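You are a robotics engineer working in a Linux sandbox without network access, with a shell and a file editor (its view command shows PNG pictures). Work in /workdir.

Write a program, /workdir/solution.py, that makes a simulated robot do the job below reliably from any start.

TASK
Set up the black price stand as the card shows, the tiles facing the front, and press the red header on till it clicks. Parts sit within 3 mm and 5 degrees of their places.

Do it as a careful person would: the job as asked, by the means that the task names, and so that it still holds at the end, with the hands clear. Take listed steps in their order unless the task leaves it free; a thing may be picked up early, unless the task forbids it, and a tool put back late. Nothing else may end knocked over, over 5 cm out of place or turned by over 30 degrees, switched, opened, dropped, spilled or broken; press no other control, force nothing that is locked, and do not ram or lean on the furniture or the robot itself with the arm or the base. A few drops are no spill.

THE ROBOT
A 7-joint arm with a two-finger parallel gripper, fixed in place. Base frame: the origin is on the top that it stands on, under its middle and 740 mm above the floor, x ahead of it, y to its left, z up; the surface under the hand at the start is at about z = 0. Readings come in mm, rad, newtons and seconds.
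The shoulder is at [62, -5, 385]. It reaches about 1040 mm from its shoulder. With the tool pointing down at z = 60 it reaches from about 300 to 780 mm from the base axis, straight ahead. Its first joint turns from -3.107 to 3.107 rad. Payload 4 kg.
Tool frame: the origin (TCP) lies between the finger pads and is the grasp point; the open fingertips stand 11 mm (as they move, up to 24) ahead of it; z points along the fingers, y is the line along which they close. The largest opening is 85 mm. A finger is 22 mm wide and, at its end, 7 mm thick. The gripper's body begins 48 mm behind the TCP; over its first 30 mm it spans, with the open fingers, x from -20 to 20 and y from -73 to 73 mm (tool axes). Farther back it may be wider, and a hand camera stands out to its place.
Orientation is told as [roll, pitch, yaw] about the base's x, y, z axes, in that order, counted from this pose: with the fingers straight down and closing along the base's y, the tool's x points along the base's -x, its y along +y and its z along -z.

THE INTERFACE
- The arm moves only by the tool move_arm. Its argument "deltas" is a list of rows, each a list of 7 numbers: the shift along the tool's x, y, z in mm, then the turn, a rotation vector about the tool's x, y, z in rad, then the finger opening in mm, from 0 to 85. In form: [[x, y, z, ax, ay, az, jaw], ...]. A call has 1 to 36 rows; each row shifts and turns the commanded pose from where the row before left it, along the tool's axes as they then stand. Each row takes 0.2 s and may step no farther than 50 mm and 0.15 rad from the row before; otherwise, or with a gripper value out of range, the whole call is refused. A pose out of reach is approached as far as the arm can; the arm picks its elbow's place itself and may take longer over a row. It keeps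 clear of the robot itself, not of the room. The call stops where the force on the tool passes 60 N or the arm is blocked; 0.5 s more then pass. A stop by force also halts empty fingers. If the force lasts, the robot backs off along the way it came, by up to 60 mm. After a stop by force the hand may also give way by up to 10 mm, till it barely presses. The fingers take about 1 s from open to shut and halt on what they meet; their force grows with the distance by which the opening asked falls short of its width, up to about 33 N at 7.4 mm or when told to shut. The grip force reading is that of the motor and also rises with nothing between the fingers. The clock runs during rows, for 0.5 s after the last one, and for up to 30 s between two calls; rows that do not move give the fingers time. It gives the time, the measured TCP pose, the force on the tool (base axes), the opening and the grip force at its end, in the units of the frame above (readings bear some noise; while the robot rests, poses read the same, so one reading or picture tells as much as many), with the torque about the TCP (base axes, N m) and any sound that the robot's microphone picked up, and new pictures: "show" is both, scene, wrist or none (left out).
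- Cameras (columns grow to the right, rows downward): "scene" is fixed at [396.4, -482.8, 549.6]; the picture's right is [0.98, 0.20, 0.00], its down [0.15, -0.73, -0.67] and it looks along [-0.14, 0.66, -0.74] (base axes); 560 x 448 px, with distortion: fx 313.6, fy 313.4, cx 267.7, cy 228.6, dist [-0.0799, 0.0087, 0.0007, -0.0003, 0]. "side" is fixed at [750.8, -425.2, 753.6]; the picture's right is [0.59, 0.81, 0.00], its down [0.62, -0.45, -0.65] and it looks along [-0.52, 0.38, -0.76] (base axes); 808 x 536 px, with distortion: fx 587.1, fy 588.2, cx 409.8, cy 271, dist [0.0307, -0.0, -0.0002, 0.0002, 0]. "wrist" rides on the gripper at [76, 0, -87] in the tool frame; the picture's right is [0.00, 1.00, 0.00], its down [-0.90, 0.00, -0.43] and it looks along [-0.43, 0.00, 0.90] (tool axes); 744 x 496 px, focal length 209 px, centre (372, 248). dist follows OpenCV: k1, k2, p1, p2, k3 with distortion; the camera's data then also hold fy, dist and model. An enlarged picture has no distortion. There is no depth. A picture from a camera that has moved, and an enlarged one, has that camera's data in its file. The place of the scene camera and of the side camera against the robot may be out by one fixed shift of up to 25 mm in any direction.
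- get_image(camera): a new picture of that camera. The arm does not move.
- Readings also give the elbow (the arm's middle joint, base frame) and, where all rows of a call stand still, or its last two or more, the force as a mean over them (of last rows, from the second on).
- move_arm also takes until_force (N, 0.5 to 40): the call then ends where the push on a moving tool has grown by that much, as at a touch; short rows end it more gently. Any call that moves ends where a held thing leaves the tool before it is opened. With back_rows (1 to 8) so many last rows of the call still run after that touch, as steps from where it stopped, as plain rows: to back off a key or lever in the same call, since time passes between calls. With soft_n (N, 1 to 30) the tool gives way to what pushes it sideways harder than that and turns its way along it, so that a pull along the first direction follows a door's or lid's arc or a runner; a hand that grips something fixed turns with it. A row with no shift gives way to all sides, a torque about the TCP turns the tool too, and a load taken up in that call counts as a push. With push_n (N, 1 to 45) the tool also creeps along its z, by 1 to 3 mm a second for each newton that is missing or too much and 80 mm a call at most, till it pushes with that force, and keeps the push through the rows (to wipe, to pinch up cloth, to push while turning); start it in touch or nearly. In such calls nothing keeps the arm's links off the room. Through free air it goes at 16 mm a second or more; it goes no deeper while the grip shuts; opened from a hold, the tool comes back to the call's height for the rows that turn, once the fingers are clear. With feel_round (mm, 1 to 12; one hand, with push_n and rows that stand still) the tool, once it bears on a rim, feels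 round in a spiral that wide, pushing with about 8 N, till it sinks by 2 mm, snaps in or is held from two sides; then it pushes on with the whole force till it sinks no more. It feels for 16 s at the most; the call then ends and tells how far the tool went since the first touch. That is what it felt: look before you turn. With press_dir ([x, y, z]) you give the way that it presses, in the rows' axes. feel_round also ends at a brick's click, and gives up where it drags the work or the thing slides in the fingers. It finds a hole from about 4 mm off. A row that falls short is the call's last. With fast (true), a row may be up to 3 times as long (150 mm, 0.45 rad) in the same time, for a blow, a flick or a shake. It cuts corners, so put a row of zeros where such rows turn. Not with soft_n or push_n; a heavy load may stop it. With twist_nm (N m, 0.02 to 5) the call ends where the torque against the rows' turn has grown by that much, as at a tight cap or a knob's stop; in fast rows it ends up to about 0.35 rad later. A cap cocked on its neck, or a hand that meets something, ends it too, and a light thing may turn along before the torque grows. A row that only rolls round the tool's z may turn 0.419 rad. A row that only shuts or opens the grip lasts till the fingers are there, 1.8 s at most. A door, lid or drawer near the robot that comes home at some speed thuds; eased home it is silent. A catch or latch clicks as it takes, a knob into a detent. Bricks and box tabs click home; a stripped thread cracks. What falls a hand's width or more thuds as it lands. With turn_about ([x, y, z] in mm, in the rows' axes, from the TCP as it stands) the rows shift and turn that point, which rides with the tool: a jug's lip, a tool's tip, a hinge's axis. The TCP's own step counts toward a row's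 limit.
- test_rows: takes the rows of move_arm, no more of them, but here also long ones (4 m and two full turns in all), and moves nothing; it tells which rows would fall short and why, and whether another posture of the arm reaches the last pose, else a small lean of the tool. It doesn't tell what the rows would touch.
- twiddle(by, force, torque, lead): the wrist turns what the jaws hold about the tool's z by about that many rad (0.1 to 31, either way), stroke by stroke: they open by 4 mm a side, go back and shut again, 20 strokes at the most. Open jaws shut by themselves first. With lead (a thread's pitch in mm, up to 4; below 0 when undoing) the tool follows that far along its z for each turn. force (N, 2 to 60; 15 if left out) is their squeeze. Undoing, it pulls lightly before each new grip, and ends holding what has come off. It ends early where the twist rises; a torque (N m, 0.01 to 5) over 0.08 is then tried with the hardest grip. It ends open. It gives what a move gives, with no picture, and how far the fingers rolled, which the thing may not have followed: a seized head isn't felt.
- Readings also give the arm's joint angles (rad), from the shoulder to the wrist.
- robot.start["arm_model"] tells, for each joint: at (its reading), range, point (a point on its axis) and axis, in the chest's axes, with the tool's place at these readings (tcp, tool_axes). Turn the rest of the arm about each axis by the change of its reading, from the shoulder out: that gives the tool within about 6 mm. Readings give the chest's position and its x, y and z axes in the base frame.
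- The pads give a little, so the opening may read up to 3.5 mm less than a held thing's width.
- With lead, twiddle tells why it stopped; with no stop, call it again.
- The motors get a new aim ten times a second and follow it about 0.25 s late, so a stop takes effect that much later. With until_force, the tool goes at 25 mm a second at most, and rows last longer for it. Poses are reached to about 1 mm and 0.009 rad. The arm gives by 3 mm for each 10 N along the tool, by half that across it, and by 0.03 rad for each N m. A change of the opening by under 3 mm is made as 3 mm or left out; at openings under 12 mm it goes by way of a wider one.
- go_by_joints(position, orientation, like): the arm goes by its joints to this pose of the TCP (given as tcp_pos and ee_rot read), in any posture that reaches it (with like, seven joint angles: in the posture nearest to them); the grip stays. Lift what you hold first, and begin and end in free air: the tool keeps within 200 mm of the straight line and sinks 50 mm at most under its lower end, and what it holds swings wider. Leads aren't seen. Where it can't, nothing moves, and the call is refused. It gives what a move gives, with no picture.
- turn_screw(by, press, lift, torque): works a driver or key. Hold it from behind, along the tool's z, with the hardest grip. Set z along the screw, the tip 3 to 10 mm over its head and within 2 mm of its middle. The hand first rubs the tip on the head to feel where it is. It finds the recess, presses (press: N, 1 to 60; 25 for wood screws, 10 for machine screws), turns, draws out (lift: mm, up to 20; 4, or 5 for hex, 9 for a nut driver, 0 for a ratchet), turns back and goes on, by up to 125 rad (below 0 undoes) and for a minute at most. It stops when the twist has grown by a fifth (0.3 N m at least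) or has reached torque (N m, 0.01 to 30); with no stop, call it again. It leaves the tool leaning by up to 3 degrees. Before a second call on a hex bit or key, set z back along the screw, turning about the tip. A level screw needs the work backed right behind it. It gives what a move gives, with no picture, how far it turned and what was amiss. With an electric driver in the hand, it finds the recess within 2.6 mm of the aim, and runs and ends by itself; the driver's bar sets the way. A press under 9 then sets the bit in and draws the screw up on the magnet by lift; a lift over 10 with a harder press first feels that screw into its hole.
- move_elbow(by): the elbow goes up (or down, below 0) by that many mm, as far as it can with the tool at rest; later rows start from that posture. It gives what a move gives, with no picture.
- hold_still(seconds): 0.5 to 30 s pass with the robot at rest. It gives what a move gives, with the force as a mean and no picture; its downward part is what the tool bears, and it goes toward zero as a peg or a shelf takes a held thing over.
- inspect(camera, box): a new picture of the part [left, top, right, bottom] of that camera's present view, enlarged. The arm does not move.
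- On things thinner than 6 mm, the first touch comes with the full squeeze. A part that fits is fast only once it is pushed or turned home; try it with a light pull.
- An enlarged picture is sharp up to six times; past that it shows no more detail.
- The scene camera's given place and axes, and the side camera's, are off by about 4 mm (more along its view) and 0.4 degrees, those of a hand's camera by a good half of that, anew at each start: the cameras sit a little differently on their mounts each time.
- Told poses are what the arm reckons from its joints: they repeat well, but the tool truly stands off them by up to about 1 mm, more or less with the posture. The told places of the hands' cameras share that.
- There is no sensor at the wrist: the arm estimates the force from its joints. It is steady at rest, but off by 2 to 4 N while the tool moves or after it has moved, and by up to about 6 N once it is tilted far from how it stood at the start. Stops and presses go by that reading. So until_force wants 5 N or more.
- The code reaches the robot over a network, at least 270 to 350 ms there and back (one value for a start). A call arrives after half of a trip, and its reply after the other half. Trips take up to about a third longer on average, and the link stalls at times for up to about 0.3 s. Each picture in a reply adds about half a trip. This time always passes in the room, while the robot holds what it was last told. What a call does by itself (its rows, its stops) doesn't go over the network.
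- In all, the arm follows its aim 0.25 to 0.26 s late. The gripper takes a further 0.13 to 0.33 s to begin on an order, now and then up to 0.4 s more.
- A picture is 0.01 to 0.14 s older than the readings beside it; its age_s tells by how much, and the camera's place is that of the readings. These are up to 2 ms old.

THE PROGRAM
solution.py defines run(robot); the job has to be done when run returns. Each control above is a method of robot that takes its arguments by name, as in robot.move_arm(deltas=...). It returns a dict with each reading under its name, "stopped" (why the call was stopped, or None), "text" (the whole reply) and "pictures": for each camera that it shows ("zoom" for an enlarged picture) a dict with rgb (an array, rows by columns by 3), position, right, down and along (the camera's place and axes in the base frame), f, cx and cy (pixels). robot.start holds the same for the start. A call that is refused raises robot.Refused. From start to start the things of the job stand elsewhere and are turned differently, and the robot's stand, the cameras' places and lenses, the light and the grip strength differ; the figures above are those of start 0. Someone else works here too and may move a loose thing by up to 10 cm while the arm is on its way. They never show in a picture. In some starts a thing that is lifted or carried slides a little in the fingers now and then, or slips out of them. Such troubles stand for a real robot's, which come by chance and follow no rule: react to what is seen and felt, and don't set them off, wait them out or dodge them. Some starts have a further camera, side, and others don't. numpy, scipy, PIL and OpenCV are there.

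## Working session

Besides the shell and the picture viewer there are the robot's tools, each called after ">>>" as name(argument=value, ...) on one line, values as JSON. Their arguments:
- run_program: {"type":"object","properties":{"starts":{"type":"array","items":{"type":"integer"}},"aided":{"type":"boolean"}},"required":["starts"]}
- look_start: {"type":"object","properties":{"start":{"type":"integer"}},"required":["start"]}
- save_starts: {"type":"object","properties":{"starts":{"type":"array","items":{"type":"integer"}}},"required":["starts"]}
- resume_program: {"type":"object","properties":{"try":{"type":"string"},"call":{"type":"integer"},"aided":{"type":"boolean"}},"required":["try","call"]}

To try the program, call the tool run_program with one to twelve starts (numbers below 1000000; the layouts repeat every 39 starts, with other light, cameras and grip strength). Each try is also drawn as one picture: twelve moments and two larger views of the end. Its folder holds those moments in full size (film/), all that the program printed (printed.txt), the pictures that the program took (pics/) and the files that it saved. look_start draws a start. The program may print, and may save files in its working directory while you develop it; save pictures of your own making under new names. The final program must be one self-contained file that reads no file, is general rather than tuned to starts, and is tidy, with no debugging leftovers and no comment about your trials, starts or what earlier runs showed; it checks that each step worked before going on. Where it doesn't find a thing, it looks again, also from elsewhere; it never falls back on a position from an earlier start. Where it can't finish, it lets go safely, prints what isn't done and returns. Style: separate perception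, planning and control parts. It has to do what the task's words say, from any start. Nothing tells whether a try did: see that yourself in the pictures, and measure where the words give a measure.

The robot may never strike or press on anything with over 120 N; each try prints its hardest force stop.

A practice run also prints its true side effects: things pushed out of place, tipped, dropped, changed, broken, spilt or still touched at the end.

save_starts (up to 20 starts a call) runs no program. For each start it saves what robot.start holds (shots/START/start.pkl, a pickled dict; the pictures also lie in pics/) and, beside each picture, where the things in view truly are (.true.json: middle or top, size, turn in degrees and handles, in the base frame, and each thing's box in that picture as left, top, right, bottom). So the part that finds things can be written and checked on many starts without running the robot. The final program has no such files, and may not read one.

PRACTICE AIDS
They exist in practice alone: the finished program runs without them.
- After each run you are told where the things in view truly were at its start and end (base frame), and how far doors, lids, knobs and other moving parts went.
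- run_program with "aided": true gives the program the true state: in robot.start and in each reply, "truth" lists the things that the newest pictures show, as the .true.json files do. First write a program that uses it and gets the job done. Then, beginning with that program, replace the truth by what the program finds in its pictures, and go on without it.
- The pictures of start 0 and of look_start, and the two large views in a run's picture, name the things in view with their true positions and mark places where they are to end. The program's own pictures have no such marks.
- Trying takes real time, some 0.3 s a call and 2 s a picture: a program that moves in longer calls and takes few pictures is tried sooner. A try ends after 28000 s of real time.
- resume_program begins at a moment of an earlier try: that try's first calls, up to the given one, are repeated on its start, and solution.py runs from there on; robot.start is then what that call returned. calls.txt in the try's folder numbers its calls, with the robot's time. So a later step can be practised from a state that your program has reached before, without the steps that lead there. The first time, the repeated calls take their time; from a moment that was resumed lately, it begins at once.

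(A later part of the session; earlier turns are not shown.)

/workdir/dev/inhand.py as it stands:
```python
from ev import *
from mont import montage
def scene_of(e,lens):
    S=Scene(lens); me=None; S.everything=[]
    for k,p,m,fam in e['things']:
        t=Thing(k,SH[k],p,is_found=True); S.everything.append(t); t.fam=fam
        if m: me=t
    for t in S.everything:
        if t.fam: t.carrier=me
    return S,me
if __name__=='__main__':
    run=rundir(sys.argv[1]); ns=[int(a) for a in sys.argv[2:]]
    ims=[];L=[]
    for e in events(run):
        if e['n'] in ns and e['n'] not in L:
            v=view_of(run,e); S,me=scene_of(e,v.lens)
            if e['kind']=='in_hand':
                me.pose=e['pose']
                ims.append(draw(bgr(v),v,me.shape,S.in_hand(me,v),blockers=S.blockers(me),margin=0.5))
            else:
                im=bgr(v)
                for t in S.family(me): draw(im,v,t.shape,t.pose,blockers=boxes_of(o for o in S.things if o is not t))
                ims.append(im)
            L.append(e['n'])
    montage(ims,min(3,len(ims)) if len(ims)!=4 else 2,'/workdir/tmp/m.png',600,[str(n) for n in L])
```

```bash
cd /workdir && cat src/3_planning.py
```

```text
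# ======================================================================================
# Planning
# ======================================================================================

JAW_MARGIN = 16.0
BACK_OFF = frame(-75 * Z)
CARRY_HEIGHT = 105.0
REGRIP_COST, DEAD_END_COST = 6.0, 60.0
SAME_SIGN = 0.76


def lift_for(shape, pose):
    """How far a thing is lifted from this pose so that it clears the low things on the table."""
    return max(CARRY_HEIGHT - lowest(shape, pose), 35.0)


class Kinematics:
    """The arm's postures, worked out for many poses at a time."""

    SWIVELS = (0.0, 0.7, -0.7)
    WRIST = 310.0

    def __init__(self, start):
        model = start["arm_model"]
        chest = frame_of_axes(start["chest position"], *start["chest axes"])
        self.zero = np.array(model["at"])
        self.low, self.high = np.array(model["range"]).T
        self.points = carry(chest, np.array(model["point"]))[..., None]
        self.axes = unit(np.array(model["axis"]) @ chest[:3, :3].T)
        self.tool = chest @ frame_of_axes(model["tcp"], *model["tool_axes"])
        self.tool[:3, :3] = Rotation.from_matrix(self.tool[:3, :3]).as_matrix()

    def forward(self, joints):
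        """The tool's poses, its Jacobians (shifts count in wrist lengths) and the joints' places."""
        turns = (joints - self.zero)[..., None] * self.axes
        turns = Rotation.from_rotvec(turns.reshape(-1, 3)).as_matrix().reshape(-1, 7, 3, 3)
        links = np.tile(np.eye(4), (len(joints), 7, 1, 1))
        links[..., :3, :3], links[..., :3, 3:] = turns, self.points - turns @ self.points
        links = np.stack(list(itertools.accumulate(links.swapaxes(0, 1), np.matmul)), axis=1)
        tools = links[:, -1] @ self.tool
        axes = (links[..., :3, :3] @ self.axes[..., None])[..., 0]
        points = (links[..., :3, :3] @ self.points + links[..., :3, 3:])[..., 0]
        shifts = np.cross(axes, tools[:, None, :3, 3] - points) / self.WRIST
        return tools, np.concatenate([shifts, axes], axis=2).swapaxes(1, 2), points

    def poses(self, joints):
        return self.forward(np.atleast_2d(joints))[0]

    def solve(self, poses, joints, rounds=12, keep_swivel=False):
        """Postures near the given ones, and whether they reach the poses."""
        for _ in range(rounds):
            tools, slopes, _ = self.forward(joints)
            turns = Rotation.from_matrix(poses[:, :3, :3] @ tools[:, :3, :3].swapaxes(1, 2))
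            miss = np.hstack([(poses - tools)[:, :3, 3] / self.WRIST, turns.as_rotvec()])
            slopes[:, :, 2] *= not keep_swivel
            damped = slopes @ slopes.swapaxes(1, 2) + 1e-3 * np.eye(6)
            step = (slopes.swapaxes(1, 2) @ np.linalg.solve(damped, miss[..., None]))[..., 0]
            step /= np.maximum(np.abs(step).max(1, keepdims=True) / 0.6, 1)
            joints = np.clip(joints + step, self.low + 0.04, self.high - 0.04)
        return joints, np.linalg.norm(miss, axis=1) < 3e-3

    def seeds(self, poses, swivels):
        """Rough elbow-up postures."""
        wrists = poses[:, :3, 3] - self.WRIST * poses[:, :3, 2] - SHOULDER
        joints = np.tile([0.0, 0.6, 0.0, 1.6, 0.0, 0.9, 0.0], (len(poses), 1))
        joints[:, 0], joints[:, 2] = np.arctan2(wrists[:, 1], wrists[:, 0]) + 0.7 * swivels, swivels
        left = self.poses(joints)[:, :3, :3].swapaxes(1, 2) @ poses[:, :3, :3]
        roll = joints[:, 6] - np.arctan2(left[:, 1, 0] - left[:, 0, 1], left[:, 0, 0] + left[:, 1, 1])
        joints[:, 6] = (roll + np.pi) % (2 * np.pi) - np.pi
        return joints

    def strain(self, joints):
        """How near a posture is to the joints' limits, to a stretched arm or to the robot's mast."""
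        room = np.minimum(joints - self.low, self.high - joints)
        places = self.forward(joints)[2][:, 2:, :2]
        off_mast = np.linalg.norm(np.linspace(places[:, :-1], places[:, 1:], 4) - MAST, axis=-1).min((0, 2))
        return 2 * ramp(room, 0.35, 0.04).sum(1) + 3 * ramp(joints[:, 3], 0.8, 0.3) + 8 * ramp(off_mast, 175, 100)

    def chains(self, steps):
        """For poses (steps, rows, 4, 4) to be passed in turn: each row's cost and its postures."""
        count = steps.shape[1]
        steps = np.tile(steps, (1, len(self.SWIVELS), 1, 1))
        swivels = np.repeat(self.SWIVELS, count)
        joints = self.solve(steps[0], self.seeds(steps[0], swivels), keep_swivel=True)[0]
        costs, chain = np.abs(swivels), []
        for poses in steps:
            before = joints
            joints, reached = self.solve(poses, joints, 6)
            smooth = np.abs(joints - before).max(1) < 0.9
            costs = costs + np.where(reached & smooth, self.strain(joints) / len(steps), np.inf)
            chain.append(joints)
        best = costs.reshape(-1, count).argmin(0) * count + np.arange(count)
        return costs[best], np.array(chain)[:, best]


@dataclass
class Grips:
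    """Ways to hold a box-shaped thing between the pads, as tool poses in the thing's frame.
    Grips of one kind differ only in where the pads lie on it."""
    poses: np.ndarray
    widths: np.ndarray
    kinds: np.ndarray
    costs: np.ndarray

    @classmethod
    def only(cls, pose, width):
        return cls(pose[None], np.array([width]), np.zeros(1, int), np.zeros(1))

    def subset(self, rows):
        return Grips(self.poses[rows], self.widths[rows], self.kinds[rows], self.costs[rows])

    @classmethod
    def of(cls, shape, lens):
        half, corners = shape.solids.halves[0], shape.solids.corners()
        pad = np.array(list(itertools.product(np.arange(-10, 11, 4), [0], np.arange(-37, 0, 3))))
        found = []
        kinds = itertools.product(np.flatnonzero(half < 32), np.radians(np.arange(0, 360, 15)), (1, -1))
        for kind, (axis, angle, side) in enumerate(kinds):
            width, y = 2 * half[axis], side * np.eye(3)[axis]
            z = np.roll([0, np.cos(angle), np.sin(angle)], axis)
            tip = fingertip(width)
            spots = [{0.0, *np.clip([room, -room], -30, 30), *np.clip([room, -room], -85, 85)}
                     for room in np.maximum(half - 15, 0) * (1 - np.abs(y))]
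            for anchor, depth in itertools.product(itertools.product(*spots), (13, 8, 3, -2)):
                pose = frame_of_axes(anchor + (depth - tip) * z, np.cross(y, z), y, z)
                area = 12 * (np.abs(carry(pose, pad + tip * Z)) < half).all(1).sum()
                lever = np.linalg.norm(anchor)
                if area >= 120:
                    cost = 3 * ramp(area, 560, 120) + lever / 100 + 4 * ramp(lever, 35, 85) + width / 30
                    found.append((pose, width, kind, cost))
        grips = cls(*map(np.array, zip(*found)))
        for width in set(grips.widths):
            rows = grips.widths == width
            back = inverse(grips.poses[rows])
            in_tool = corners @ back[:, :3, :3].swapaxes(1, 2) + back[:, None, :3, 3]
            grips.costs[rows] += 2 * (lens.shows(in_tool, hand_boxes(width), 35).sum(1) < 2)
        eyes = (grips.poses @ lens.mount)[:, :3, 3]
        grips.costs += 4 * ramp(np.linalg.norm(np.maximum(np.abs(eyes) - half, 0), axis=1), 65, 35)
        return grips


@dataclass
class Move:
    """One pick and place: the grip, where the thing is to go, and the postures over both ends."""
    cost: float
    grip: np.ndarray
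    width: float
    goal: np.ndarray
    before_pick: np.ndarray
    before_place: np.ndarray


class Planner:
    def __init__(self, start, lens):
        self.kinematics, self.lens = Kinematics(start), lens
        self.grips = {shape: Grips.of(shape, lens) for shape in (TILE, HEADER)}
        self.failed_poses = []

    @staticmethod
    def obstacles(things):
        return sum((thing.boxes.grown(8 * (thing.shape is CARD)) for thing in things),
                   TABLE.at(frame(-Z)) + ROBOT_BASE.grown(3))

    @staticmethod
    def gaps(tools, carried, obstacles):
        return obstacles.clearance(tools[:, None] @ carried.frames, carried.halves)

    def chains(self, steps):
        """As the kinematics' chains, with a cost for poses like those at which the arm has failed."""
        costs, postures = self.kinematics.chains(steps)
        for pose in self.failed_poses:
            near = np.linalg.norm(steps[..., :3, 3] - pose[:3, 3], axis=-1) < 60
            alike = np.linalg.norm(steps[..., :3, :3] - pose[:3, :3], axis=(-1, -2)) < 0.45
            costs = costs + 4 * (near & alike).any(0)
        return costs, postures

    # ---- Routes ----------------------------------------------------------------------

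    def hops(self, start, end):
        """Postures from start to end, so close that the tool stays near each straight line."""
        places = self.kinematics.poses(np.linspace(start, end, 9))[:, :3, 3]
        bulge = np.linalg.norm(places - np.linspace(places[0], places[-1], 9), axis=1).max()
        if bulge < 120 and places[:, 2].min() > places[::8, 2].min() - 25:
            return [end]
        middle = (start + end) / 2
        return self.hops(start, middle) + self.hops(middle, end)

    def route(self, start, end, carried, obstacles):
        """The postures by which the hand, with what it carries, gets from start to end."""
        ends = np.array([start, end])
        tools = self.kinematics.poses(ends)
        end_gaps, ways = self.gaps(tools, carried, obstacles), [[start, end]]
        for height, back in itertools.product((180, 230, 300, 380, 460, 540), (0, 100)):
            away = tools @ frame(-back * Z)
            away[:, 2, 3] = np.maximum(away[:, 2, 3], height)
            one, two = self.kinematics.solve(away, ends)[0]
            ways += [[start, one, end], [start, two, end], [start, one, two, end]]
        best, most_room = None, -12.0
        for way in ways:
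            path = self.kinematics.poses(np.concatenate(
                [np.linspace(a, b, 8 + int(16 * np.abs(a - b).max())) for a, b in zip(way, way[1:])]))
            gone = np.linalg.norm(path[:, None, :3, 3] - tools[:, :3, 3], axis=2)
            gaps = self.gaps(path, carried, obstacles)
            room = (gaps - np.minimum((end_gaps - 3 + 0.1 * gone).min(1), 25)).min()
            if room > most_room and gaps.min() > min(end_gaps.min() - 1, 8):
                best, most_room = way, room
            if most_room > 0:
                break
        if best is None:
            raise Trouble("no free way for the arm")
        return [hop for a, b in zip(best, best[1:]) if np.abs(a - b).max() > 0.01 for hop in self.hops(a, b)]

    # ---- Viewpoints ------------------------------------------------------------------

    def overview(self, azimuth, joints):
        """Postures high over the table from which the camera looks all round."""
        azimuth = np.clip(azimuth, -2.2, 1.2)
        spot = SHOULDER[:2] + 380 * np.array([np.cos(azimuth), np.sin(azimuth)])
        yaws = azimuth + np.pi + np.array([-2.1, 0, 2.1])
        poses = np.array([level(*spot, yaw, 420) @ POINTING_DOWN for yaw in yaws])
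        postures = self.kinematics.chains(poses[None])[1][0]
        return min(postures, postures[::-1], key=lambda order: abs(order[0, 6] - joints[6]))

    def viewpoint(self, points, side, joints, hand, things):
        """A posture from which the camera sees the points well, from about the direction `side` + up."""
        middle = points.mean(0)
        poses = []
        for bearing, reach, height, (askew, lean) in itertools.product(
                np.arctan2(side[1], side[0]) + np.radians([0, 25, -25, 50, -50, 90, -90]), (100, 170, 240),
                (190, 260, 340), ((0, 0), (0.7, 0), (-0.7, 0), (1.4, 0), (-1.4, 0), (0, 0.4))):
            pose = level(0, 0, bearing + askew + np.pi, height) @ POINTING_DOWN @ frame(turn=-lean * Y)
            eye = middle[:2] + reach * np.array([np.cos(bearing), np.sin(bearing)])
            pose[:2, 3] = eye - (pose @ self.lens.mount)[:2, 3]
            poses.append(pose)
        poses = np.array(poses)
        poses = poses[self.gaps(poses, hand + HAND_CAMERA, self.obstacles(things)) > 35]
        if len(poses) == 0:
            raise Trouble("no place to look from")
        eyes, back = (poses @ self.lens.mount)[:, :3, 3], inverse(poses)
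        blockers = ROBOT_BASE + boxes_of(thing for thing in things if thing.shape is CARD)
        seen = self.lens.shows(points @ back[:, :3, :3].swapaxes(1, 2) + back[:, None, :3, 3], hand.grown(4))
        seen &= ~blockers.hide(points, eyes[:, None])
        wanted = unit(side + Z)
        costs, (postures,) = self.chains(poses[None])
        costs += 3 * ramp(self.gaps(poses, hand + HAND_CAMERA, ROBOT_BASE.grown(60)), 30, 0)
        costs += (8 * (1 - seen.mean(1)) + 8 * (1 - unit(eyes - middle) @ wanted)
                  + np.linalg.norm(eyes - middle, axis=1) / 250 + 0.1 * np.abs(postures - joints).max(1))
        if not np.isfinite(costs.min()):
            raise Trouble("no place to look from")
        return postures[costs.argmin()]

    # ---- Picking and placing ---------------------------------------------------------

    @staticmethod
    def stations(shape, pose, grips):
        """The tool backed off from the grip, at the grip, and lifted with the thing."""
        tools = pose @ grips
        return np.array([tools @ BACK_OFF, tools, raised(tools, lift_for(shape, pose))])

    def crowding(self, shape, pose, grips, width, obstacles):
        """How tight it is for the hand at the thing, open and shut, on its way in and on its way up."""
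        hand = hand_boxes(width + JAW_MARGIN) + HAND_CAMERA
        backed, tools, lifted = self.stations(shape, pose, grips)
        gaps = self.gaps(tools, hand, shape.solids.at(pose))
        hand += pad_boxes(width) + pad_boxes(width).at(HALF_TURN)
        gaps = np.minimum(gaps, self.gaps(tools, hand, obstacles))
        for end, share in itertools.product((backed, lifted), (0.25, 0.55, 1.0)):
            free = gaps > 2.5
            if free.any():
                gaps[free] = np.minimum(gaps[free], self.gaps((tools + share * (end - tools))[free], hand, obstacles))
        return np.where(gaps > 2.5, 3 * ramp(gaps, 8, 2.5), np.inf)

    def suitability(self, shape, pose, grips, obstacles):
        """What each grip costs with the thing at this pose: by its lean, by want of room and by the arm's strain."""
        tools = pose @ grips.poses
        lean = np.arccos(np.clip(-tools[:, 2, 2], -1, 1))
        low_camera = ramp(tools[:, 2, :3] @ self.lens.mount[:3, 3], 75, 25)
        costs = np.where(lean < 1.1, lean + 3 * lean ** 3 + low_camera, np.inf)
        for width in set(grips.widths[np.isfinite(costs)]):
            rows = np.isfinite(costs) & (grips.widths == width)
            costs[rows] += self.crowding(shape, pose, grips.poses[rows], width, obstacles)
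        rows = np.argsort(costs + grips.costs)[:np.isfinite(costs).sum()]
        if len(rows):
            _, best_of_kind, kinds = np.unique(grips.kinds[rows], return_index=True, return_inverse=True)
            costs[rows] += self.chains(self.stations(shape, pose, grips.poses[rows[best_of_kind]]))[0][kinds]
        return costs

    @staticmethod
    def free_spots(things, count=3):
        """Roomy spots of the table, between the robot and the things that stand on it."""
        outline = np.concatenate([boxes_of(things).corners()[:, :2], [(150, -100), (150, 100)]])
        hull = cv2.convexHull(outline.astype(np.float32))
        spots = np.array([(x, y, 0) for x in range(-200, 800, 30) for y in range(-700, 700, 30)
                          if cv2.pointPolygonTest(hull, (x, y), True) > 20])
        post = Boxes.spanning((0, 0, 0, 0, 0, 250))
        room = (boxes_of(things) + ROBOT_BASE).clearance(
            np.array([frame(spot) for spot in spots])[:, None] @ post.frames, post.halves, 140.0)
        reach = np.linalg.norm((spots - SHOULDER)[:, :2], axis=1)
        costs = np.where(room > 35, np.abs(reach - 440) / 3 + np.abs(spots[:, 1]) / 20 - room, np.inf)
        chosen = []
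        while len(chosen) < count and np.isfinite(costs.min()):
            chosen.append(spots[costs.argmin()])
            costs[np.linalg.norm(spots - chosen[-1], axis=1) < 100] = np.inf
        return chosen

    def destinations(self, shape, goals, others):
        """Ever more poses at which to put a thing down: the goals, then rests at one spot of the table after
        another. With them comes what it costs to get from each to a goal, in as many grips as that takes."""
        grips, obstacles = self.grips[shape], self.obstacles(others)
        poses, table = list(goals), []
        yield poses, np.zeros(len(poses))
        for spot in self.free_spots(others):
            rests = resting_poses(shape, spot)
            poses = poses + list(rests[self.gaps(rests, shape.solids, ROBOT_BASE + boxes_of(others)) > 20])
            table += [self.suitability(shape, pose, grips, obstacles) for pose in poses[len(table):]]
            is_goal = np.arange(len(poses)) < len(goals)
            putting, to_go = table * np.where(is_goal, 2, 1)[:, None], np.where(is_goal, 0, DEAD_END_COST)
            for _ in range(3):
                onward = grips.costs + (putting + to_go[:, None]).min(0)
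                to_go = np.minimum(to_go, REGRIP_COST + (table + onward).min(1))
            yield poses, to_go

    def next_move(self, thing, goals, others, held_in=None):
        """A move to one of the goals, or else to a rest on the table from which the thing can be taken in a
        better grip. `held_in` is the grip in which it is held already."""
        shape, obstacles = thing.shape, self.obstacles(others)
        grips = held_in or self.grips[shape]
        taking = 0.0 if held_in else grips.costs + self.suitability(shape, thing.pose, grips, obstacles)
        rows = np.flatnonzero(np.isfinite(taking + grips.costs))
        grips, taking, putting = grips.subset(rows), np.take(taking, rows), []
        for good_enough, (poses, to_go) in zip((REGRIP_COST + 4, 26, 34, np.inf), self.destinations(shape, goals, others)):
            putting += [self.suitability(shape, pose, grips, obstacles) * (2 if k < len(goals) else 1)
                        for k, pose in enumerate(poses) if k >= len(putting)]
            totals = taking + np.reshape(putting, (len(poses), len(rows))) + to_go[:, None]
            if totals.min(initial=np.inf) < good_enough:
                break
        for choice in np.argsort(totals, axis=None)[:min(np.isfinite(totals).sum(), 30)]:
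            goal, row = poses[choice // len(rows)], choice % len(rows)
            ends = (goal,) if held_in else (thing.pose, goal)
            strains, postures = self.chains(np.hstack([self.stations(shape, end, grips.poses[[row]]) for end in ends]))
            if np.isfinite(strains).all():
                return Move(totals.flat[choice], grips.poses[row], grips.widths[row], goal, postures[0, 0], postures[2, -1])
        raise Trouble(f"no way to {'set down' if held_in else 'take hold of'} the {thing.name}")

    def assignment(self, tiles, signs, stand, things):
        """For each sign a tile that shows it, as {tile: [its slot]}, the nearest to the robot first.
        None if a sign is on no tile."""
        grips, costs = self.grips[TILE], np.full((len(signs), len(tiles)), np.inf)
        for (i, sign), (j, tile) in itertools.product(enumerate(signs), enumerate(tiles)):
            alike = likeness(sign, tile.glyphs) if tile.glyphs else 0
            if alike > SAME_SIGN:
                obstacles = self.obstacles(thing for thing in things if thing is not tile)
                moves = grips.costs + sum(self.suitability(TILE, pose, grips, obstacles)
                                          for pose in (tile.pose, stand.pose @ SLOTS[i]))
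                costs[i, j] = min(moves.min(), 20) + 20 * (1 - alike)
        choices = min(itertools.permutations(range(len(tiles)), len(signs)),
                      key=lambda choice: costs[range(len(signs)), choice].sum())
        if not np.isfinite(costs[range(len(signs)), choices].sum()):
            return None
        chosen = [(tiles[choice], [slot]) for choice, slot in zip(choices, SLOTS)]
        return dict(sorted(chosen, key=lambda entry: np.linalg.norm((entry[0].place - SHOULDER)[:2])))

    def pressing(self, header, things):
        """A posture with the shut fingertips a little above the middle of the header."""
        leans = [0 * X] + [angle * axis for angle in (0.25, -0.25, 0.5, -0.5) for axis in (X, Y)]
        choices = list(itertools.product(leans, np.arange(4) * np.pi / 2))
        poses = np.array([header.pose @ frame(55 * Z, lean) @ frame(turn=yaw * Z) @ POINTING_DOWN
                          @ frame(-fingertip(0) * Z) for lean, yaw in choices])
        costs, (postures, _) = self.chains(np.array([poses, raised(poses, -45)]))
        costs += [6 * np.linalg.norm(lean) + abs(np.sin(yaw)) for lean, yaw in choices]
        obstacles = self.obstacles(thing for thing in things if thing is not header)
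        costs[self.gaps(raised(poses, -40), hand_boxes(0) + HAND_CAMERA, obstacles) < 10] = np.inf
        if not np.isfinite(costs.min()):
            raise Trouble("no way to press on the header")
        return postures[costs.argmin()]


def resting_poses(shape, spot):
    """A box-shaped thing on each face but its top, at eight yaws."""
    tips = [np.eye(4)] + [frame(turn=np.pi / 2 * axis) for axis in (Y, -Y, X, -X)]
    yaws = np.arange(8) * np.pi / 4
    return np.array([level(*spot[:2], yaw, -lowest(shape, tip)) @ tip for tip in tips for yaw in yaws])
```

```bash
cd /workdir && cat src/4_control.py src/5_job.py
```

```text
# ======================================================================================
# Control
# ======================================================================================

class Arm:
    """The robot's calls, and what they last told."""

    def __init__(self, robot):
        self.robot, self.jaw, self.has_clicked = robot, 85.0, False
        self.note(robot.start)
        self.aim = self.pose
        self.lens = Lens(robot.start["pictures"]["wrist"], self.pose)

    def note(self, reply):
        self.pose = frame(reply["tcp_pos"], Rotation.from_euler("xyz", reply["ee_rot"]).as_rotvec()) @ POINTING_DOWN
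        self.joints = np.array(reply["joint angles"])
        self.opening, self.stopped = reply["gripper_width"], reply["stopped"]
        self.has_clicked |= any(word in str(reply.get("heard")) for word in ("snap", "click"))

    def call(self, name, **arguments):
        try:
            return getattr(self.robot, name)(**arguments)
        except self.robot.Refused as refusal:
            raise Refusal(f"{name} was refused: {refusal}") from None

    def go(self, posture, pose):
        """Goes by the joints to a posture, whose tool pose is `pose`."""
        angles = Rotation.from_matrix((pose @ POINTING_DOWN)[:3, :3]).as_euler("xyz")
        self.note(self.call("go_by_joints", position=pose[:3, 3].tolist(), orientation=angles.tolist(),
                            like=posture.tolist()))
        self.aim = self.pose if self.stopped else pose
        if apart(self.pose, pose)[0] > 8:
            raise Trouble(f"the arm stopped on its way: {self.stopped}")

    def move(self, target, step=20.0, **options):
        """Moves the tool on a straight line, in rows of about `step` mm."""
        way = inverse(self.aim) @ target
        turn = Rotation.from_matrix(way[:3, :3]).as_rotvec()
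        count = int(np.clip(np.ceil(max(np.linalg.norm(way[:3, 3]) / step, np.linalg.norm(turn) / 0.05)), 1, 36))
        rows = [[*Rotation.from_rotvec(-turn * k / count).apply(way[:3, 3] / count), *turn / count, self.jaw]
                for k in range(count)]
        self.note(self.call("move_arm", deltas=np.array(rows).tolist(), **options))
        self.aim = self.pose if self.stopped else target

    def feel_down(self, force):
        """Feels round on a rim till what is held sinks in."""
        self.note(self.call("move_arm", deltas=[[0, 0, 0, 0, 0, 0, self.jaw]] * 4, push_n=force, feel_round=4,
                            press_dir=(-self.aim[2, :3]).tolist()))
        self.aim = self.pose

    def set_jaw(self, opening):
        self.jaw = float(opening)
        self.note(self.call("move_arm", deltas=[[0, 0, 0, 0, 0, 0, self.jaw]]))

    def look(self, hand, points=None):
        """A view of the wrist camera: the whole, or enlarged on the given points."""
        if points is None:
            picture = self.call("get_image", camera="wrist")["pictures"]["wrist"]
        else:
            pixels = np.clip(self.lens.pixels(carry(inverse(self.pose), points)), 0, self.lens.size)
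            low, high = pixels.min(0), pixels.max(0)
            half = np.minimum(np.maximum((high - low) / 2 + 8, self.lens.size / 12), self.lens.size / 2)
            middle = np.clip((low + high) / 2, half, self.lens.size - half)
            box = [int(edge) for edge in (*middle - half, *middle + half)]
            picture = self.call("inspect", camera="wrist", box=box)["pictures"]["zoom"]
        view = View(picture, self.lens, hand)
        self.pose = view.tool
        return view


# ======================================================================================
# The job
# ======================================================================================

def between_pads(found, planned):
    """The grip as found, once the pads have squared the thing up and brought it to their middle."""
    slip = inverse(planned) @ found
    return planned @ frame(slip[:3, 3] * (1, 0, 1), Rotation.from_matrix(slip[:3, :3]).as_rotvec() * Y)


def heading(angle):
    return np.array([np.cos(angle), np.sin(angle), 0.0])


class Job:
    ATTEMPTS = 12
    TOUCH = 10.0

    def __init__(self, robot):
        self.arm = Arm(robot)
        self.scene = Scene(self.arm.lens)
        self.planner = Planner(robot.start, self.arm.lens)
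        camera = robot.start["pictures"]["scene"]
        aim = camera["position"] - camera["along"] * camera["position"][2] / camera["along"][2]
        self.azimuth = np.arctan2(*(aim - SHOULDER)[1::-1])
        self.held = self.grip = self.width = None
        self.seats, self.attempt = {}, 0

    # ---- Getting about and looking ---------------------------------------------------

    def hand(self):
        """The hand and what it holds, in the tool's frame."""
        boxes = hand_boxes(self.arm.opening)
        return boxes + self.held.shape.solids.at(inverse(self.grip)) if self.held else boxes

    def hop(self, posture):
        """Goes straight by the joints; in halves where the robot refuses the whole."""
        try:
            self.arm.go(posture, self.planner.kinematics.poses(posture)[0])
        except Refusal:
            if np.abs(posture - self.arm.joints).max() < 0.3:
                raise
            self.hop((self.arm.joints + posture) / 2)
            self.hop(posture)

    def travel(self, posture):
        obstacles = self.planner.obstacles(self.scene.things)
        if not self.scene.card.is_found:
            obstacles += TABLE.at(frame(300 * Z))
        try:
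            for hop in self.planner.route(self.arm.joints, posture, self.hand() + HAND_CAMERA, obstacles):
                self.hop(hop)
        except Trouble:
            self.check_hold()
            self.planner.failed_poses.append(self.planner.kinematics.poses(posture)[0])
            raise

    def creep(self, target, tolerance=3.0):
        """Moves on a straight line that should be free."""
        self.arm.move(target, until_force=self.TOUCH + 5 * bool(self.held))
        self.check_hold()
        if apart(self.arm.pose, target)[0] > tolerance:
            self.planner.failed_poses.append(target)
            raise Trouble(f"the hand fell short: {self.arm.stopped}")

    def rise(self, height):
        """Draws the hand out till it is that high: a load straight up, empty fingers along themselves."""
        way = Z if self.held else -self.arm.pose[:3, 2]
        if (missing := height - self.arm.pose[2, 3]) > 5:
            out = frame(min(missing, 60) * way) @ self.arm.pose
            self.arm.move(out, until_force=20)
            self.arm.move(raised(self.arm.aim, min(height - out[2, 3], missing)), 30, until_force=20)

    def go_to_see(self, side, points):
        for tries_left in (2, 1, 0):
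            try:
                return self.travel(self.planner.viewpoint(points, side, self.arm.joints, self.hand(), self.scene.things))
            except Trouble:
                if not tries_left or self.has_lost_hold():
                    raise

    def look(self, points=None):
        return self.arm.look(self.hand(), points)

    # ---- Finding things --------------------------------------------------------------

    def study(self, thing):
        """Looks at a thing from one side after another till it is read. False if it isn't there."""
        turns = (0, 0.5, -0.5) if thing.shape is CARD else (0, np.pi, 0.4, 0.4 + np.pi, -1.2, np.pi - 1.2)
        front = np.cross(thing.pose[:3, int(abs(thing.pose[2, 0]) > 0.7)], Z)
        views = []
        for turn in turns:
            side = heading(np.arctan2(front[1], front[0]) + turn + 0.3 * np.sin(2 * self.attempt))
            self.go_to_see(side * (0.9 if len(views) < 2 else 1.4), self.scene.outline(thing))
            views.append(self.look(self.scene.outline(thing)))
            if len(views) > 1 or thing.shape is CARD:
                if not self.scene.settle(thing, views):
                    return False
                self.scene.read(thing, views)
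                if thing.is_read:
                    return True
        return thing.shape not in (CARD, STAND)

    def find(self, thing, candidates):
        """Tries the likeliest poses for a thing. True if it is at one of them."""
        last = thing.pose
        for pose in candidates[:3]:
            self.scene.put(thing, pose)
            thing.is_found, thing.is_read = True, False
            if not self.seats:
                self.scene.forget_signs(thing)
            try:
                if self.study(thing):
                    return True
            except Trouble as trouble:
                self.recover(trouble)
        self.scene.put(thing, last)
        thing.is_found = False
        return False

    def survey(self):
        """Looks all round from high up, and finds and reads the card and the things on the table."""
        if not self.scene.card.is_found:
            self.arm.move(raised(self.arm.pose, max(400 - self.arm.pose[2, 3], 0)), 30)
        views = []
        for posture in self.planner.overview(self.azimuth + (0, 0.6, -0.6, 1.2, -1.2)[self.attempt % 5], self.arm.joints):
            self.travel(posture)
            views.append(self.look())
        search = Search(views, self.arm.pose[:3, 3], 600, 6, ROBOT_BASE)
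        for thing in self.scene.missing:
            if thing.shape is CARD or self.scene.card.is_found:
                self.find(thing, self.scene.standing_candidates(thing, search))
        if self.scene.missing:
            raise Trouble(f"the {self.scene.missing[0].name} was not found")
        return True

    def find_again(self, thing):
        """Searches from three sides round the place where a thing was last, then farther afield."""
        half = 130 if thing.shape is TILE else 230
        area = Boxes.spanning((-half, half, -half, half, -4, half + 20))
        place = thing.place * (1, 1, 0)
        for middles in ([place], [place + 190 * heading(k * np.pi / 3) for k in range(6)]):
            patches = [middle + SIGNS * (half, half, 0) for middle in middles]
            views = []
            for k in range(3):
                self.go_to_see(0.5 * heading(self.azimuth + 2.1 * k + self.attempt), np.concatenate(patches))
                views.append([self.look(patch) for patch in patches])
            for middle, its_views in zip(middles, zip(*views)):
                if thing.shape in (TILE, HEADER):
                    candidates = self.scene.tumbled_candidates(thing, its_views, area.at(frame(middle)))
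                else:
                    search = Search(its_views, middle, 130, 4, ROBOT_BASE + self.scene.card.boxes)
                    candidates = self.scene.standing_candidates(thing, search)
                if self.find(thing, candidates):
                    return
        raise Trouble(f"the {thing.name} was not found again")

    def confirm(self, *things):
        """Measures things once more from where the hand is, and gives the view."""
        view = self.look(self.scene.outline(things[0]))
        for thing in things:
            if not self.scene.confirm(thing, view):
                thing.carrier, thing.is_found = None, False
                raise Trouble(f"the {thing.name} is not where it was")
        return view

    # ---- Picking and placing ---------------------------------------------------------

    def has_lost_hold(self):
        return self.held is not None and self.arm.opening < self.width - 5

    def check_hold(self):
        if self.has_lost_hold():
            raise Trouble(f"the {self.held.name} slipped out of the fingers") from None

    def pick(self, thing, move):
        self.arm.set_jaw(min(move.width + JAW_MARGIN, 85))
        self.travel(move.before_pick)
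        for distance in (30, 0):
            self.confirm(*filter(None, (thing.carrier, thing)))
            self.creep(thing.pose @ move.grip @ frame(-distance * Z))
        self.arm.set_jaw(0)
        thing.carrier, thing.is_found = None, False
        if abs(self.arm.opening - move.width) > 4:
            raise Trouble(f"the fingers did not shut on the {thing.name}")
        self.held, self.width = thing, move.width
        self.grip = between_pads(inverse(thing.pose) @ self.arm.pose, move.grip)
        self.creep(raised(self.arm.aim, lift_for(thing.shape, thing.pose)))

    def measure_grip(self):
        """Looks how the held thing now sits in the fingers."""
        thing = self.held
        thing.pose = self.arm.pose @ inverse(self.grip)
        view = self.arm.look(hand_boxes(self.arm.opening), thing.boxes.grown(15).corners())
        self.grip = inverse(self.scene.in_hand(thing, view)) @ view.tool

    def height_over(self, goal):
        self.check_hold()
        return (self.arm.pose @ inverse(self.grip) - goal)[2, 3]

    def place(self, goals):
        """Puts the held thing at one of the goals, or else on the table."""
        thing, stand = self.held, self.scene.stand
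        self.measure_grip()
        move = self.planner.next_move(thing, goals, self.scene.things, Grips.only(self.grip, self.width))
        self.travel(move.before_place)
        carrier = stand if lowest(thing.shape, move.goal) > 5 else None
        goal, seat = move.goal, inverse(stand.pose) @ move.goal
        for height in (22, 20):
            if carrier:
                self.confirm(carrier)
                goal = carrier.pose @ seat
            self.measure_grip()
            self.creep(raised(goal, height) @ self.grip)
        self.arm.move(raised(goal, -13) @ self.grip, 1.5, until_force=self.TOUCH)
        if carrier and self.height_over(goal) > 7:
            self.arm.feel_down(self.TOUCH)
        if not -11.5 < self.height_over(goal) < 7:
            raise Trouble(f"the {thing.name} did not come to rest in its place")
        thing.pose, thing.carrier = goal, carrier
        self.release()
        self.confirm(*filter(None, (carrier, thing)))

    def release(self):
        self.arm.set_jaw(min(self.width + JAW_MARGIN, 85))
        self.held.is_found, self.held = True, None
        self.creep(self.arm.aim @ BACK_OFF, tolerance=10.0)

    def recover(self, trouble):
        """After a trouble: gets the hand into free air, and looks which things have gone from their places."""
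        print(f"Trying again, as {trouble}.")
        if self.has_lost_hold():
            self.held.pose, self.held = self.arm.pose @ inverse(self.grip), None
        if self.held is None and self.arm.jaw == 0:
            self.arm.set_jaw(np.clip(self.arm.opening + 10, 30, 85))
        self.rise(150 + 15 * self.attempt)
        view = self.look()
        for thing in self.scene.things:
            if thing.shape is not CARD and not thing.carrier and self.scene.has_gone(thing, view):
                thing.is_found = False

    def persist(self, step, *arguments):
        """Repeats a step till it tells that it is done, finding lost things again on the way."""
        reason = "a step kept failing"
        for self.attempt in range(self.ATTEMPTS):
            try:
                while self.seats and (lost := [thing for thing in self.scene.missing if thing is not self.held]):
                    self.find_again(lost[0])
                if step(*arguments):
                    return
            except Trouble as trouble:
                reason = str(trouble)
                self.recover(trouble)
        raise Trouble(reason)

    # ---- The steps -------------------------------------------------------------------

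    def plan(self):
        """Reads the card and the tiles, and chooses the tile for each slot."""
        scene = self.scene
        self.survey()
        self.seats = self.planner.assignment(scene.tiles, scene.card.glyphs, scene.stand, scene.things) or {}
        if not self.seats:
            for thing in (scene.card, *scene.holders):
                thing.is_found = False
            raise Trouble("not every sign of the card was found on a tile")
        return True

    def seat_of(self, thing):
        """The seat on the stand in which a thing sits the right way round, or None."""
        for seat in self.seats.get(thing, ()):
            distance, angle = apart(thing.pose, self.scene.stand.pose @ seat)
            if thing.is_found and thing.is_read and distance < 3 and angle < 0.07:
                return seat
        return None

    def is_seated(self, thing):
        return self.seat_of(thing) is not None

    def deliver(self, thing):
        """Takes a thing one move nearer to its seat on the stand; one that can't be read where it
        lies goes to the open table first."""
        stand = self.scene.stand
        goals = [stand.pose @ seat for seat in self.seats[thing] if thing.is_read]
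        if self.held is None and not self.is_seated(thing):
            self.pick(thing, self.planner.next_move(thing, goals, self.scene.others(thing)))
        if self.held:
            self.place(goals)
            thing.is_found = thing.is_read or self.study(thing)
        if self.is_seated(thing):
            thing.pose, thing.carrier = stand.pose @ self.seat_of(thing), stand
        return self.is_seated(thing)

    def proofread(self, *parts):
        """Looks at the stand from the front. True if these parts sit right and all tiles show their signs."""
        stand = self.scene.stand
        self.go_to_see(-stand.pose[:3, 1], self.scene.outline(stand))
        view = self.confirm(stand, *parts)
        for tile in self.seats:
            if tile.shape is TILE:
                self.scene.read(tile, [view])
        return all(map(self.is_seated, self.seats))

    def press(self):
        """Presses on the middle of the header with the shut fingers and listens for the click."""
        header = self.scene.header
        if self.deliver(header) and not self.arm.has_clicked:
            self.arm.set_jaw(0)
            self.travel(self.planner.pressing(header, self.scene.things))
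            self.confirm(self.scene.stand, header)
            above = self.arm.aim
            self.creep(raised(above, -25))
            for force in (30, 40):
                if not self.arm.has_clicked:
                    self.arm.move(raised(above, -62), 1.5, until_force=force)
                    self.arm.move(raised(above, -30))
            self.arm.move(above)
        return self.is_seated(header) and self.arm.has_clicked

    def work(self):
        self.persist(self.plan)
        for _ in range(3):
            for tile in self.seats:
                self.persist(self.deliver, tile)
            try:
                if self.proofread(*self.seats):
                    break
            except Trouble as trouble:
                self.recover(trouble)
        else:
            raise Trouble("the tiles would not stay as the card shows them")
        self.seats[self.scene.header] = [HEADER_SEAT, HEADER_SEAT @ HALF_TURN]
        self.arm.has_clicked = False
        self.persist(self.press)
        self.arm.set_jaw(85)
        self.persist(self.proofread, self.scene.header)

    def withdraw(self):
        """Sets down what is still held, on a free spot or else right below, and takes the hand clear."""
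        with suppress(Trouble):
            if self.held and not self.has_lost_hold():
                self.place([])
        with suppress(Trouble):
            if self.held and not self.has_lost_hold():
                self.arm.move(raised(self.arm.pose, -self.arm.pose[2, 3]), until_force=self.TOUCH)
                self.release()
        with suppress(Trouble):
            self.rise(180)

    def undone(self):
        tiles = sum(self.is_seated(thing) for thing in self.seats if thing.shape is TILE)
        is_on = self.is_seated(self.scene.header) and self.arm.has_clicked
        return f"{len(SLOTS) - tiles} of the tiles still to be set, the header {'is' if is_on else 'not'} pressed on"


def run(robot):
    job = Job(robot)
    try:
        job.work()
        print("The price stand is set up as the card shows, and the header has clicked on.")
    except Trouble as trouble:
        job.withdraw()
        print(f"Stopped, as {trouble}: {job.undone()}.")
```

```bash
cd /workdir && ls runs/023_start38 runs/023_start38/pics | head -40; head -c 2500 runs/023_start38/trace.txt; cat dev/t_merit.py; cat dev/survey.py
```

```text
runs/023_start38:
calls.txt
film
film.png
pics
printed.txt
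rec.pkl
solution.py
trace.txt

runs/023_start38/pics:
000_scene.json
000_scene.png
000_side.json
000_side.png
000_wrist.json
000_wrist.png
003_wrist.json
003_wrist.png
006_wrist.json
006_wrist.png
009_wrist.json
009_wrist.png
010_wrist.json
010_wrist.png
014_wrist.json
014_wrist.png
017_wrist.json
017_wrist.png
020_wrist.json
020_wrist.png
021_wrist.json
021_wrist.png
025_wrist.json
025_wrist.png
028_wrist.json
028_wrist.png
031_wrist.json
031_wrist.png
032_wrist.json
[  1]     move_arm {} [ 456.6 -294.1  399.9] F [-0.1  0.1  0.8] w 85.3  
[  1]         off [-0.2  0.3 -0.1] [-0.06 -0.11 -0.  ]
[  2]     go_by_joints {} [440.  -11.7 420.6] F [ 1.7 -2.2  1.4] w 85.3  
[  2]         off [0.18 0.13 0.6 ] [-0.16 -0.04  0.03]
[  4]     go_by_joints {} [440.1 -11.8 419.9] F [ 0.2 -0.7  0.9] w 85.3  
[  4]         off [ 0.28  0.03 -0.1 ] [-0.    0.   -0.14]
[  6]     go_by_joints {} [439.7 -11.7 419.7] F [-1.3 -0.7 -0.3] w 85.3  
[  6]         off [-0.12  0.13 -0.3 ] [-0.15 -0.21  0.04]
[  7] candidates card 
[  7] RECOVER the card was not found
[  9]     move_arm {} [439.7 -11.7 419.7] F [-1.4 -0.7 -0.3] w 85.3  
[  9]         off [ 0.24  0.26 -0.06] [-0.   -0.08 -0.01]
[ 10]     go_by_joints {} [379.8 205.1 420.1] F [-0.1 -1.6  1.9] w 85.3  
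[ 10]         off [-0.36  0.41  0.1 ] [-0.05  0.15  0.21]
[ 12]     go_by_joints {} [380.2 204.8 419.7] F [ 0.5 -0.4  1.5] w 85.3  
[ 12]         off [ 0.04  0.11 -0.3 ] [-0.09  0.14  0.33]
[ 14]     go_by_joints {} [380.7 204.4 419.5] F [-0.2 -0.5  2. ] w 85.3  
[ 14]         off [ 0.54 -0.29 -0.5 ] [0.11 0.   0.2 ]
[ 15] candidates card 
[ 15] RECOVER the card was not found
[ 17]     move_arm {} [380.7 204.4 419.4] F [-0.2 -0.5  2. ] w 85.3  
[ 17]         off [ 0.62 -0.36 -0.01] [-0.04 -0.04 -0.04]
[ 18]     go_by_joints {} [ 367.1 -224.1  419.9] F [ 1.3 -0.1  1.1] w 85.3  
[ 18]         off [ 0.31  0.13 -0.1 ] [0.14 0.25 0.2 ]
[ 20]     go_by_joints {} [ 366.8 -224.2  419.5] F [ 0.1 -0.6  0.1] w 85.3  
[ 20]         off [ 0.01  0.03 -0.5 ] [ 0.07  0.09 -0.03]
[ 22]     go_by_joints {} [ 366.9 -223.7  419.9] F [ 0.4 -1.1  1.4] w 85.3  
[ 22]         off [ 0.11  0.53 -0.1 ] [ 0.22 -0.14 -0.24]
[ 23] candidates card 
[ 23] RECOVER the card was not found
[ 25]     move_arm {} [ 366.9 -223.7  419.9] F [ 0.4 -1.1  1.5] w 85.3  
[ 25]         off [ 0.2   0.6  -0.15] [ 0.11 -0.05 -0.01]
[ 26]     go_by_joints {} [426.2 101.7 419.9] F [-0.2 -1.6  0.9] w 85.3  
[ 26]         off [0.1  0.51 0.01] [-0.11 -0.04  0.1 ]
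[ 27]     go_by_joints {} [208.2 350.1 419.7] F [ 0.1 -0.7  0.8] w 85.3  
[ 27]         off [-0.46  0.38 -0.3 ] [ 0.18 -0.09 -0.07]
[ 29]     go_by_joints {} [209.  349.5 419.8] F [-0.1  0.1  1. ] w 85.3  
[ 29]         off [ 0.34 -0.22 -0.2 ] [-0.02  0.26  0.21]
[ 31]     go_by_joints {} [208.5 349.5 419.9] F [ 0.3 -0.8  1.4] w 85.3  
[ 31]         off [-0.16 -0.22 -0.1 ] [ 0.19 -0.07  0.26]
[ 32] candidates card 
[ 32] RECOVER the card was not found
[ 34]     move_arm {} [208.5 349from survey import *
def merits(args):
    run,seed=args
    d=load(run); rng=np.random.default_rng([seed,int(run.split('start')[1])])
    err=rng.normal(0,1,6)*[2.5,2.5,4.5,0.005,0.005,0.005]
    lens,V=world(d,err); S=Scene(lens); views=[V(p) for p in d['over']]
    search=Search(views,views[-1].tool[:3,3],600,6,ROBOT_BASE); out=[]
    for k,thing in enumerate(S.missing):
        if k==2: lens.correct(err)
        known,found=S.blockers(thing),[]
        for rest, probes in RESTS[thing.shape]:
            for score, spot in search.peaks(probes, 6, np.pi * (1 + (thing.shape is CARD))):
                boxes = thing.shape.solids.at(spot @ rest)
                if known.clearance(boxes.frames[None], boxes.halves)[0] > -15 and np.linalg.norm(spot[:2, 3]) < 1000:
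                    fit = S.fit(thing, spot @ rest, search.views, ON_TABLE, (14, 9, 5, 3))
                    e,y=truth_of(d,thing,fit.pose)
                    found.append((2*score+fit.match,score,fit.match,e<20 and abs(y)<8,fit.pose))
        found.sort(key=lambda f:-f[0])
        good=[f for f in found if f[3]]; bad=[f for f in found if not f[3]]
        out.append((good[0][:3] if good else (0,0,0),bad[0][:3] if bad else (0,0,0)))
        if good: S.put(thing,good[0][4]); thing.is_found=True
    return d['name'],seed,np.array(out)
if __name__=='__main__':
    cv2.setNumThreads(1)
    R=runs(sys.argv[1].split(',')); R=[r for r in R if any(e['kind']=='confirm' for e in events(r))]
    with Pool(2) as p: D=p.map(merits,[(r,s) for r in R for s in map(int,sys.argv[2].split(','))])
    A=np.array([d[2] for d in D])
    for k,n in enumerate('card h1 h2 header stand'.split()):
        print(n,'good',np.percentile(A[:,k,0,0],[0,5,25,50]),'bad',np.percentile(A[:,k,1,0],[50,75,95,100]))
        for name,seed,a in D:
            if a[k,0,0]<1.7 or a[k,1,0]>a[k,0,0]-0.05: print('   ',name,seed,a[k,0],a[k,1])
from inhand import *
import copy,re
from multiprocessing import Pool
def runs(prefixes):
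    return [r for r in sorted(glob.glob('/workdir/runs/0*_*')) if os.path.exists(r+'/rec.pkl') and r.split('/')[-1][:3] in prefixes]
def load(run):
    ev=events(run); st=[e for e in ev if e['kind']=='settle']
    first_pick=min([e['n'] for e in ev if e['kind']=='confirm'] or [9999])
    st=[e for e in st if e['n']<first_pick]
    true_tw=[e for e in ev if e['n']>=first_pick][0]['lens']
    calls=[l.split() for l in open(run+'/calls.txt')]
    over=[int(c[0]) for c in calls if c[3]=='get_image'][:3]
    p0=pic_of(run,over[0]); e0=st[0]
    told=inverse(e0['tools'][0])@camera_pose(pic_of(run,e0['ns'][0]))
    truth={}
    for e in st+[e for e in ev if e['n']==first_pick]:
        for t in e['truth'] or []: truth.setdefault((t['name'],round(t['centre'][0]/40),round(t['centre'][1]/40)),t)
    close=[]
    for e in st:
        if len(e['ns'])<=2: close.append((e['shape'],e['pose'],[pic_of(run,n) for n in e['ns']]))
    return dict(name=run[-11:],told=told,true=told@frame(true_tw[:3],true_tw[3:]),over=[pic_of(run,n) for n in over],close=close,truth=list(truth.values()))
def world(d,err):
    p=d['over'][0]; lens=Lens(p,camera_pose(p)@inverse(d['told']))
    def V(p):
        l0=copy.copy(lens); l0.told=d['told']
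        v=View(p,l0,hand_boxes(85)); v.lens=lens; return v
    if err is not None:
        lens.told=d['true']@inverse(frame(err[:3],err[3:])); lens.correct(np.zeros(6))
    return lens,V
def truth_of(d,thing,pose):
    key={STAND:'stand',HOLDER:'holder',HEADER:'header',CARD:'card'}[thing.shape]
    ts=[t for t in d['truth'] if key in t['name']]
    if not ts: return np.nan,np.nan
    t=min(ts,key=lambda t:np.linalg.norm(pose[:2,3]-t['centre'][:2]))
    yaw=(np.degrees(np.arctan2(pose[1,0],pose[0,0]))-t['yaw']+90)%180-90
    if thing.shape is HEADER and abs(pose[2,3]-t['centre'][2])>4: return 99,yaw
    return np.linalg.norm(pose[:2,3]-t['centre'][:2]),yaw
def replay(args):
    run,seed=args
    d=load(run); rng=np.random.default_rng([seed,int(run.split('start')[1])])
    err=None if seed==0 else rng.normal(0,1,6)*[2.5,2.5,4.5,0.005,0.005,0.005]
    lens,V=world(d,err); S=Scene(lens); views=[V(p) for p in d['over']]
    search=Search(views,views[-1].tool[:3,3],600,6,ROBOT_BASE); out=[]
    for thing in S.missing:
        merits=[]
        fit0=S.fit
        cands=S.standing_candidates(thing,search)
        res='nocand'
        for k,pose in enumerate(cands[:3]):
            cl=[c for c in d['close'] if SH[c[0]] is thing.shape and np.linalg.norm(c[1][:2,3]-pose[:2,3])<30]
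            if not cl: res='false'; continue
            S.put(thing,pose); thing.is_found=True
            if thing.shape is HOLDER:
                for t in S.family(thing)[1:]: t.glyphs,t.is_read=[],False
            vs=[V(p) for p in cl[0][2]]
            ok=S.settle(thing,vs)
            if ok:
                S.read(thing,vs); e,y=truth_of(d,thing,thing.pose)
                res='ok' if thing.is_read and (not e>(12 if thing.shape is CARD else 2.6)) else 'bad(%d %.1f %.1f)'%(thing.is_read,e,y)
                if k: res+='@%d'%k
                break
            thing.is_found=False; res='unsettled'
        out.append(res)
    lik=[round(max([likeness(g,t.glyphs) for t in S.tiles if t.glyphs] or [0]),2) if g else 0 for g in S.card.glyphs]
    left=inverse(d['true'])@lens.mount
    return d['name'],seed,err if err is not None else np.zeros(6),out,min(lik or [0]),left[:3,3]
if __name__=='__main__':
    cv2.setNumThreads(1)
    R=runs(sys.argv[1].split(',')); R=[r for r in R if any(e['kind']=='confirm' for e in events(r))]
    jobs=[(r,s) for r in R for s in map(int,sys.argv[2].split(','))]
    n=0; L=[]
    with Pool(2) as p:
        for name,seed,err,out,lik,left in p.imap(replay,jobs):
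            L.append(left)
            if any(o!='ok' for o in out) or lik<0.9 or np.abs(left).max()>1.5: print(name,seed,err[:3],out,lik,left); n+=1
    print(n,'of',len(jobs),np.percentile(np.abs(L),[50,90],axis=0))
```

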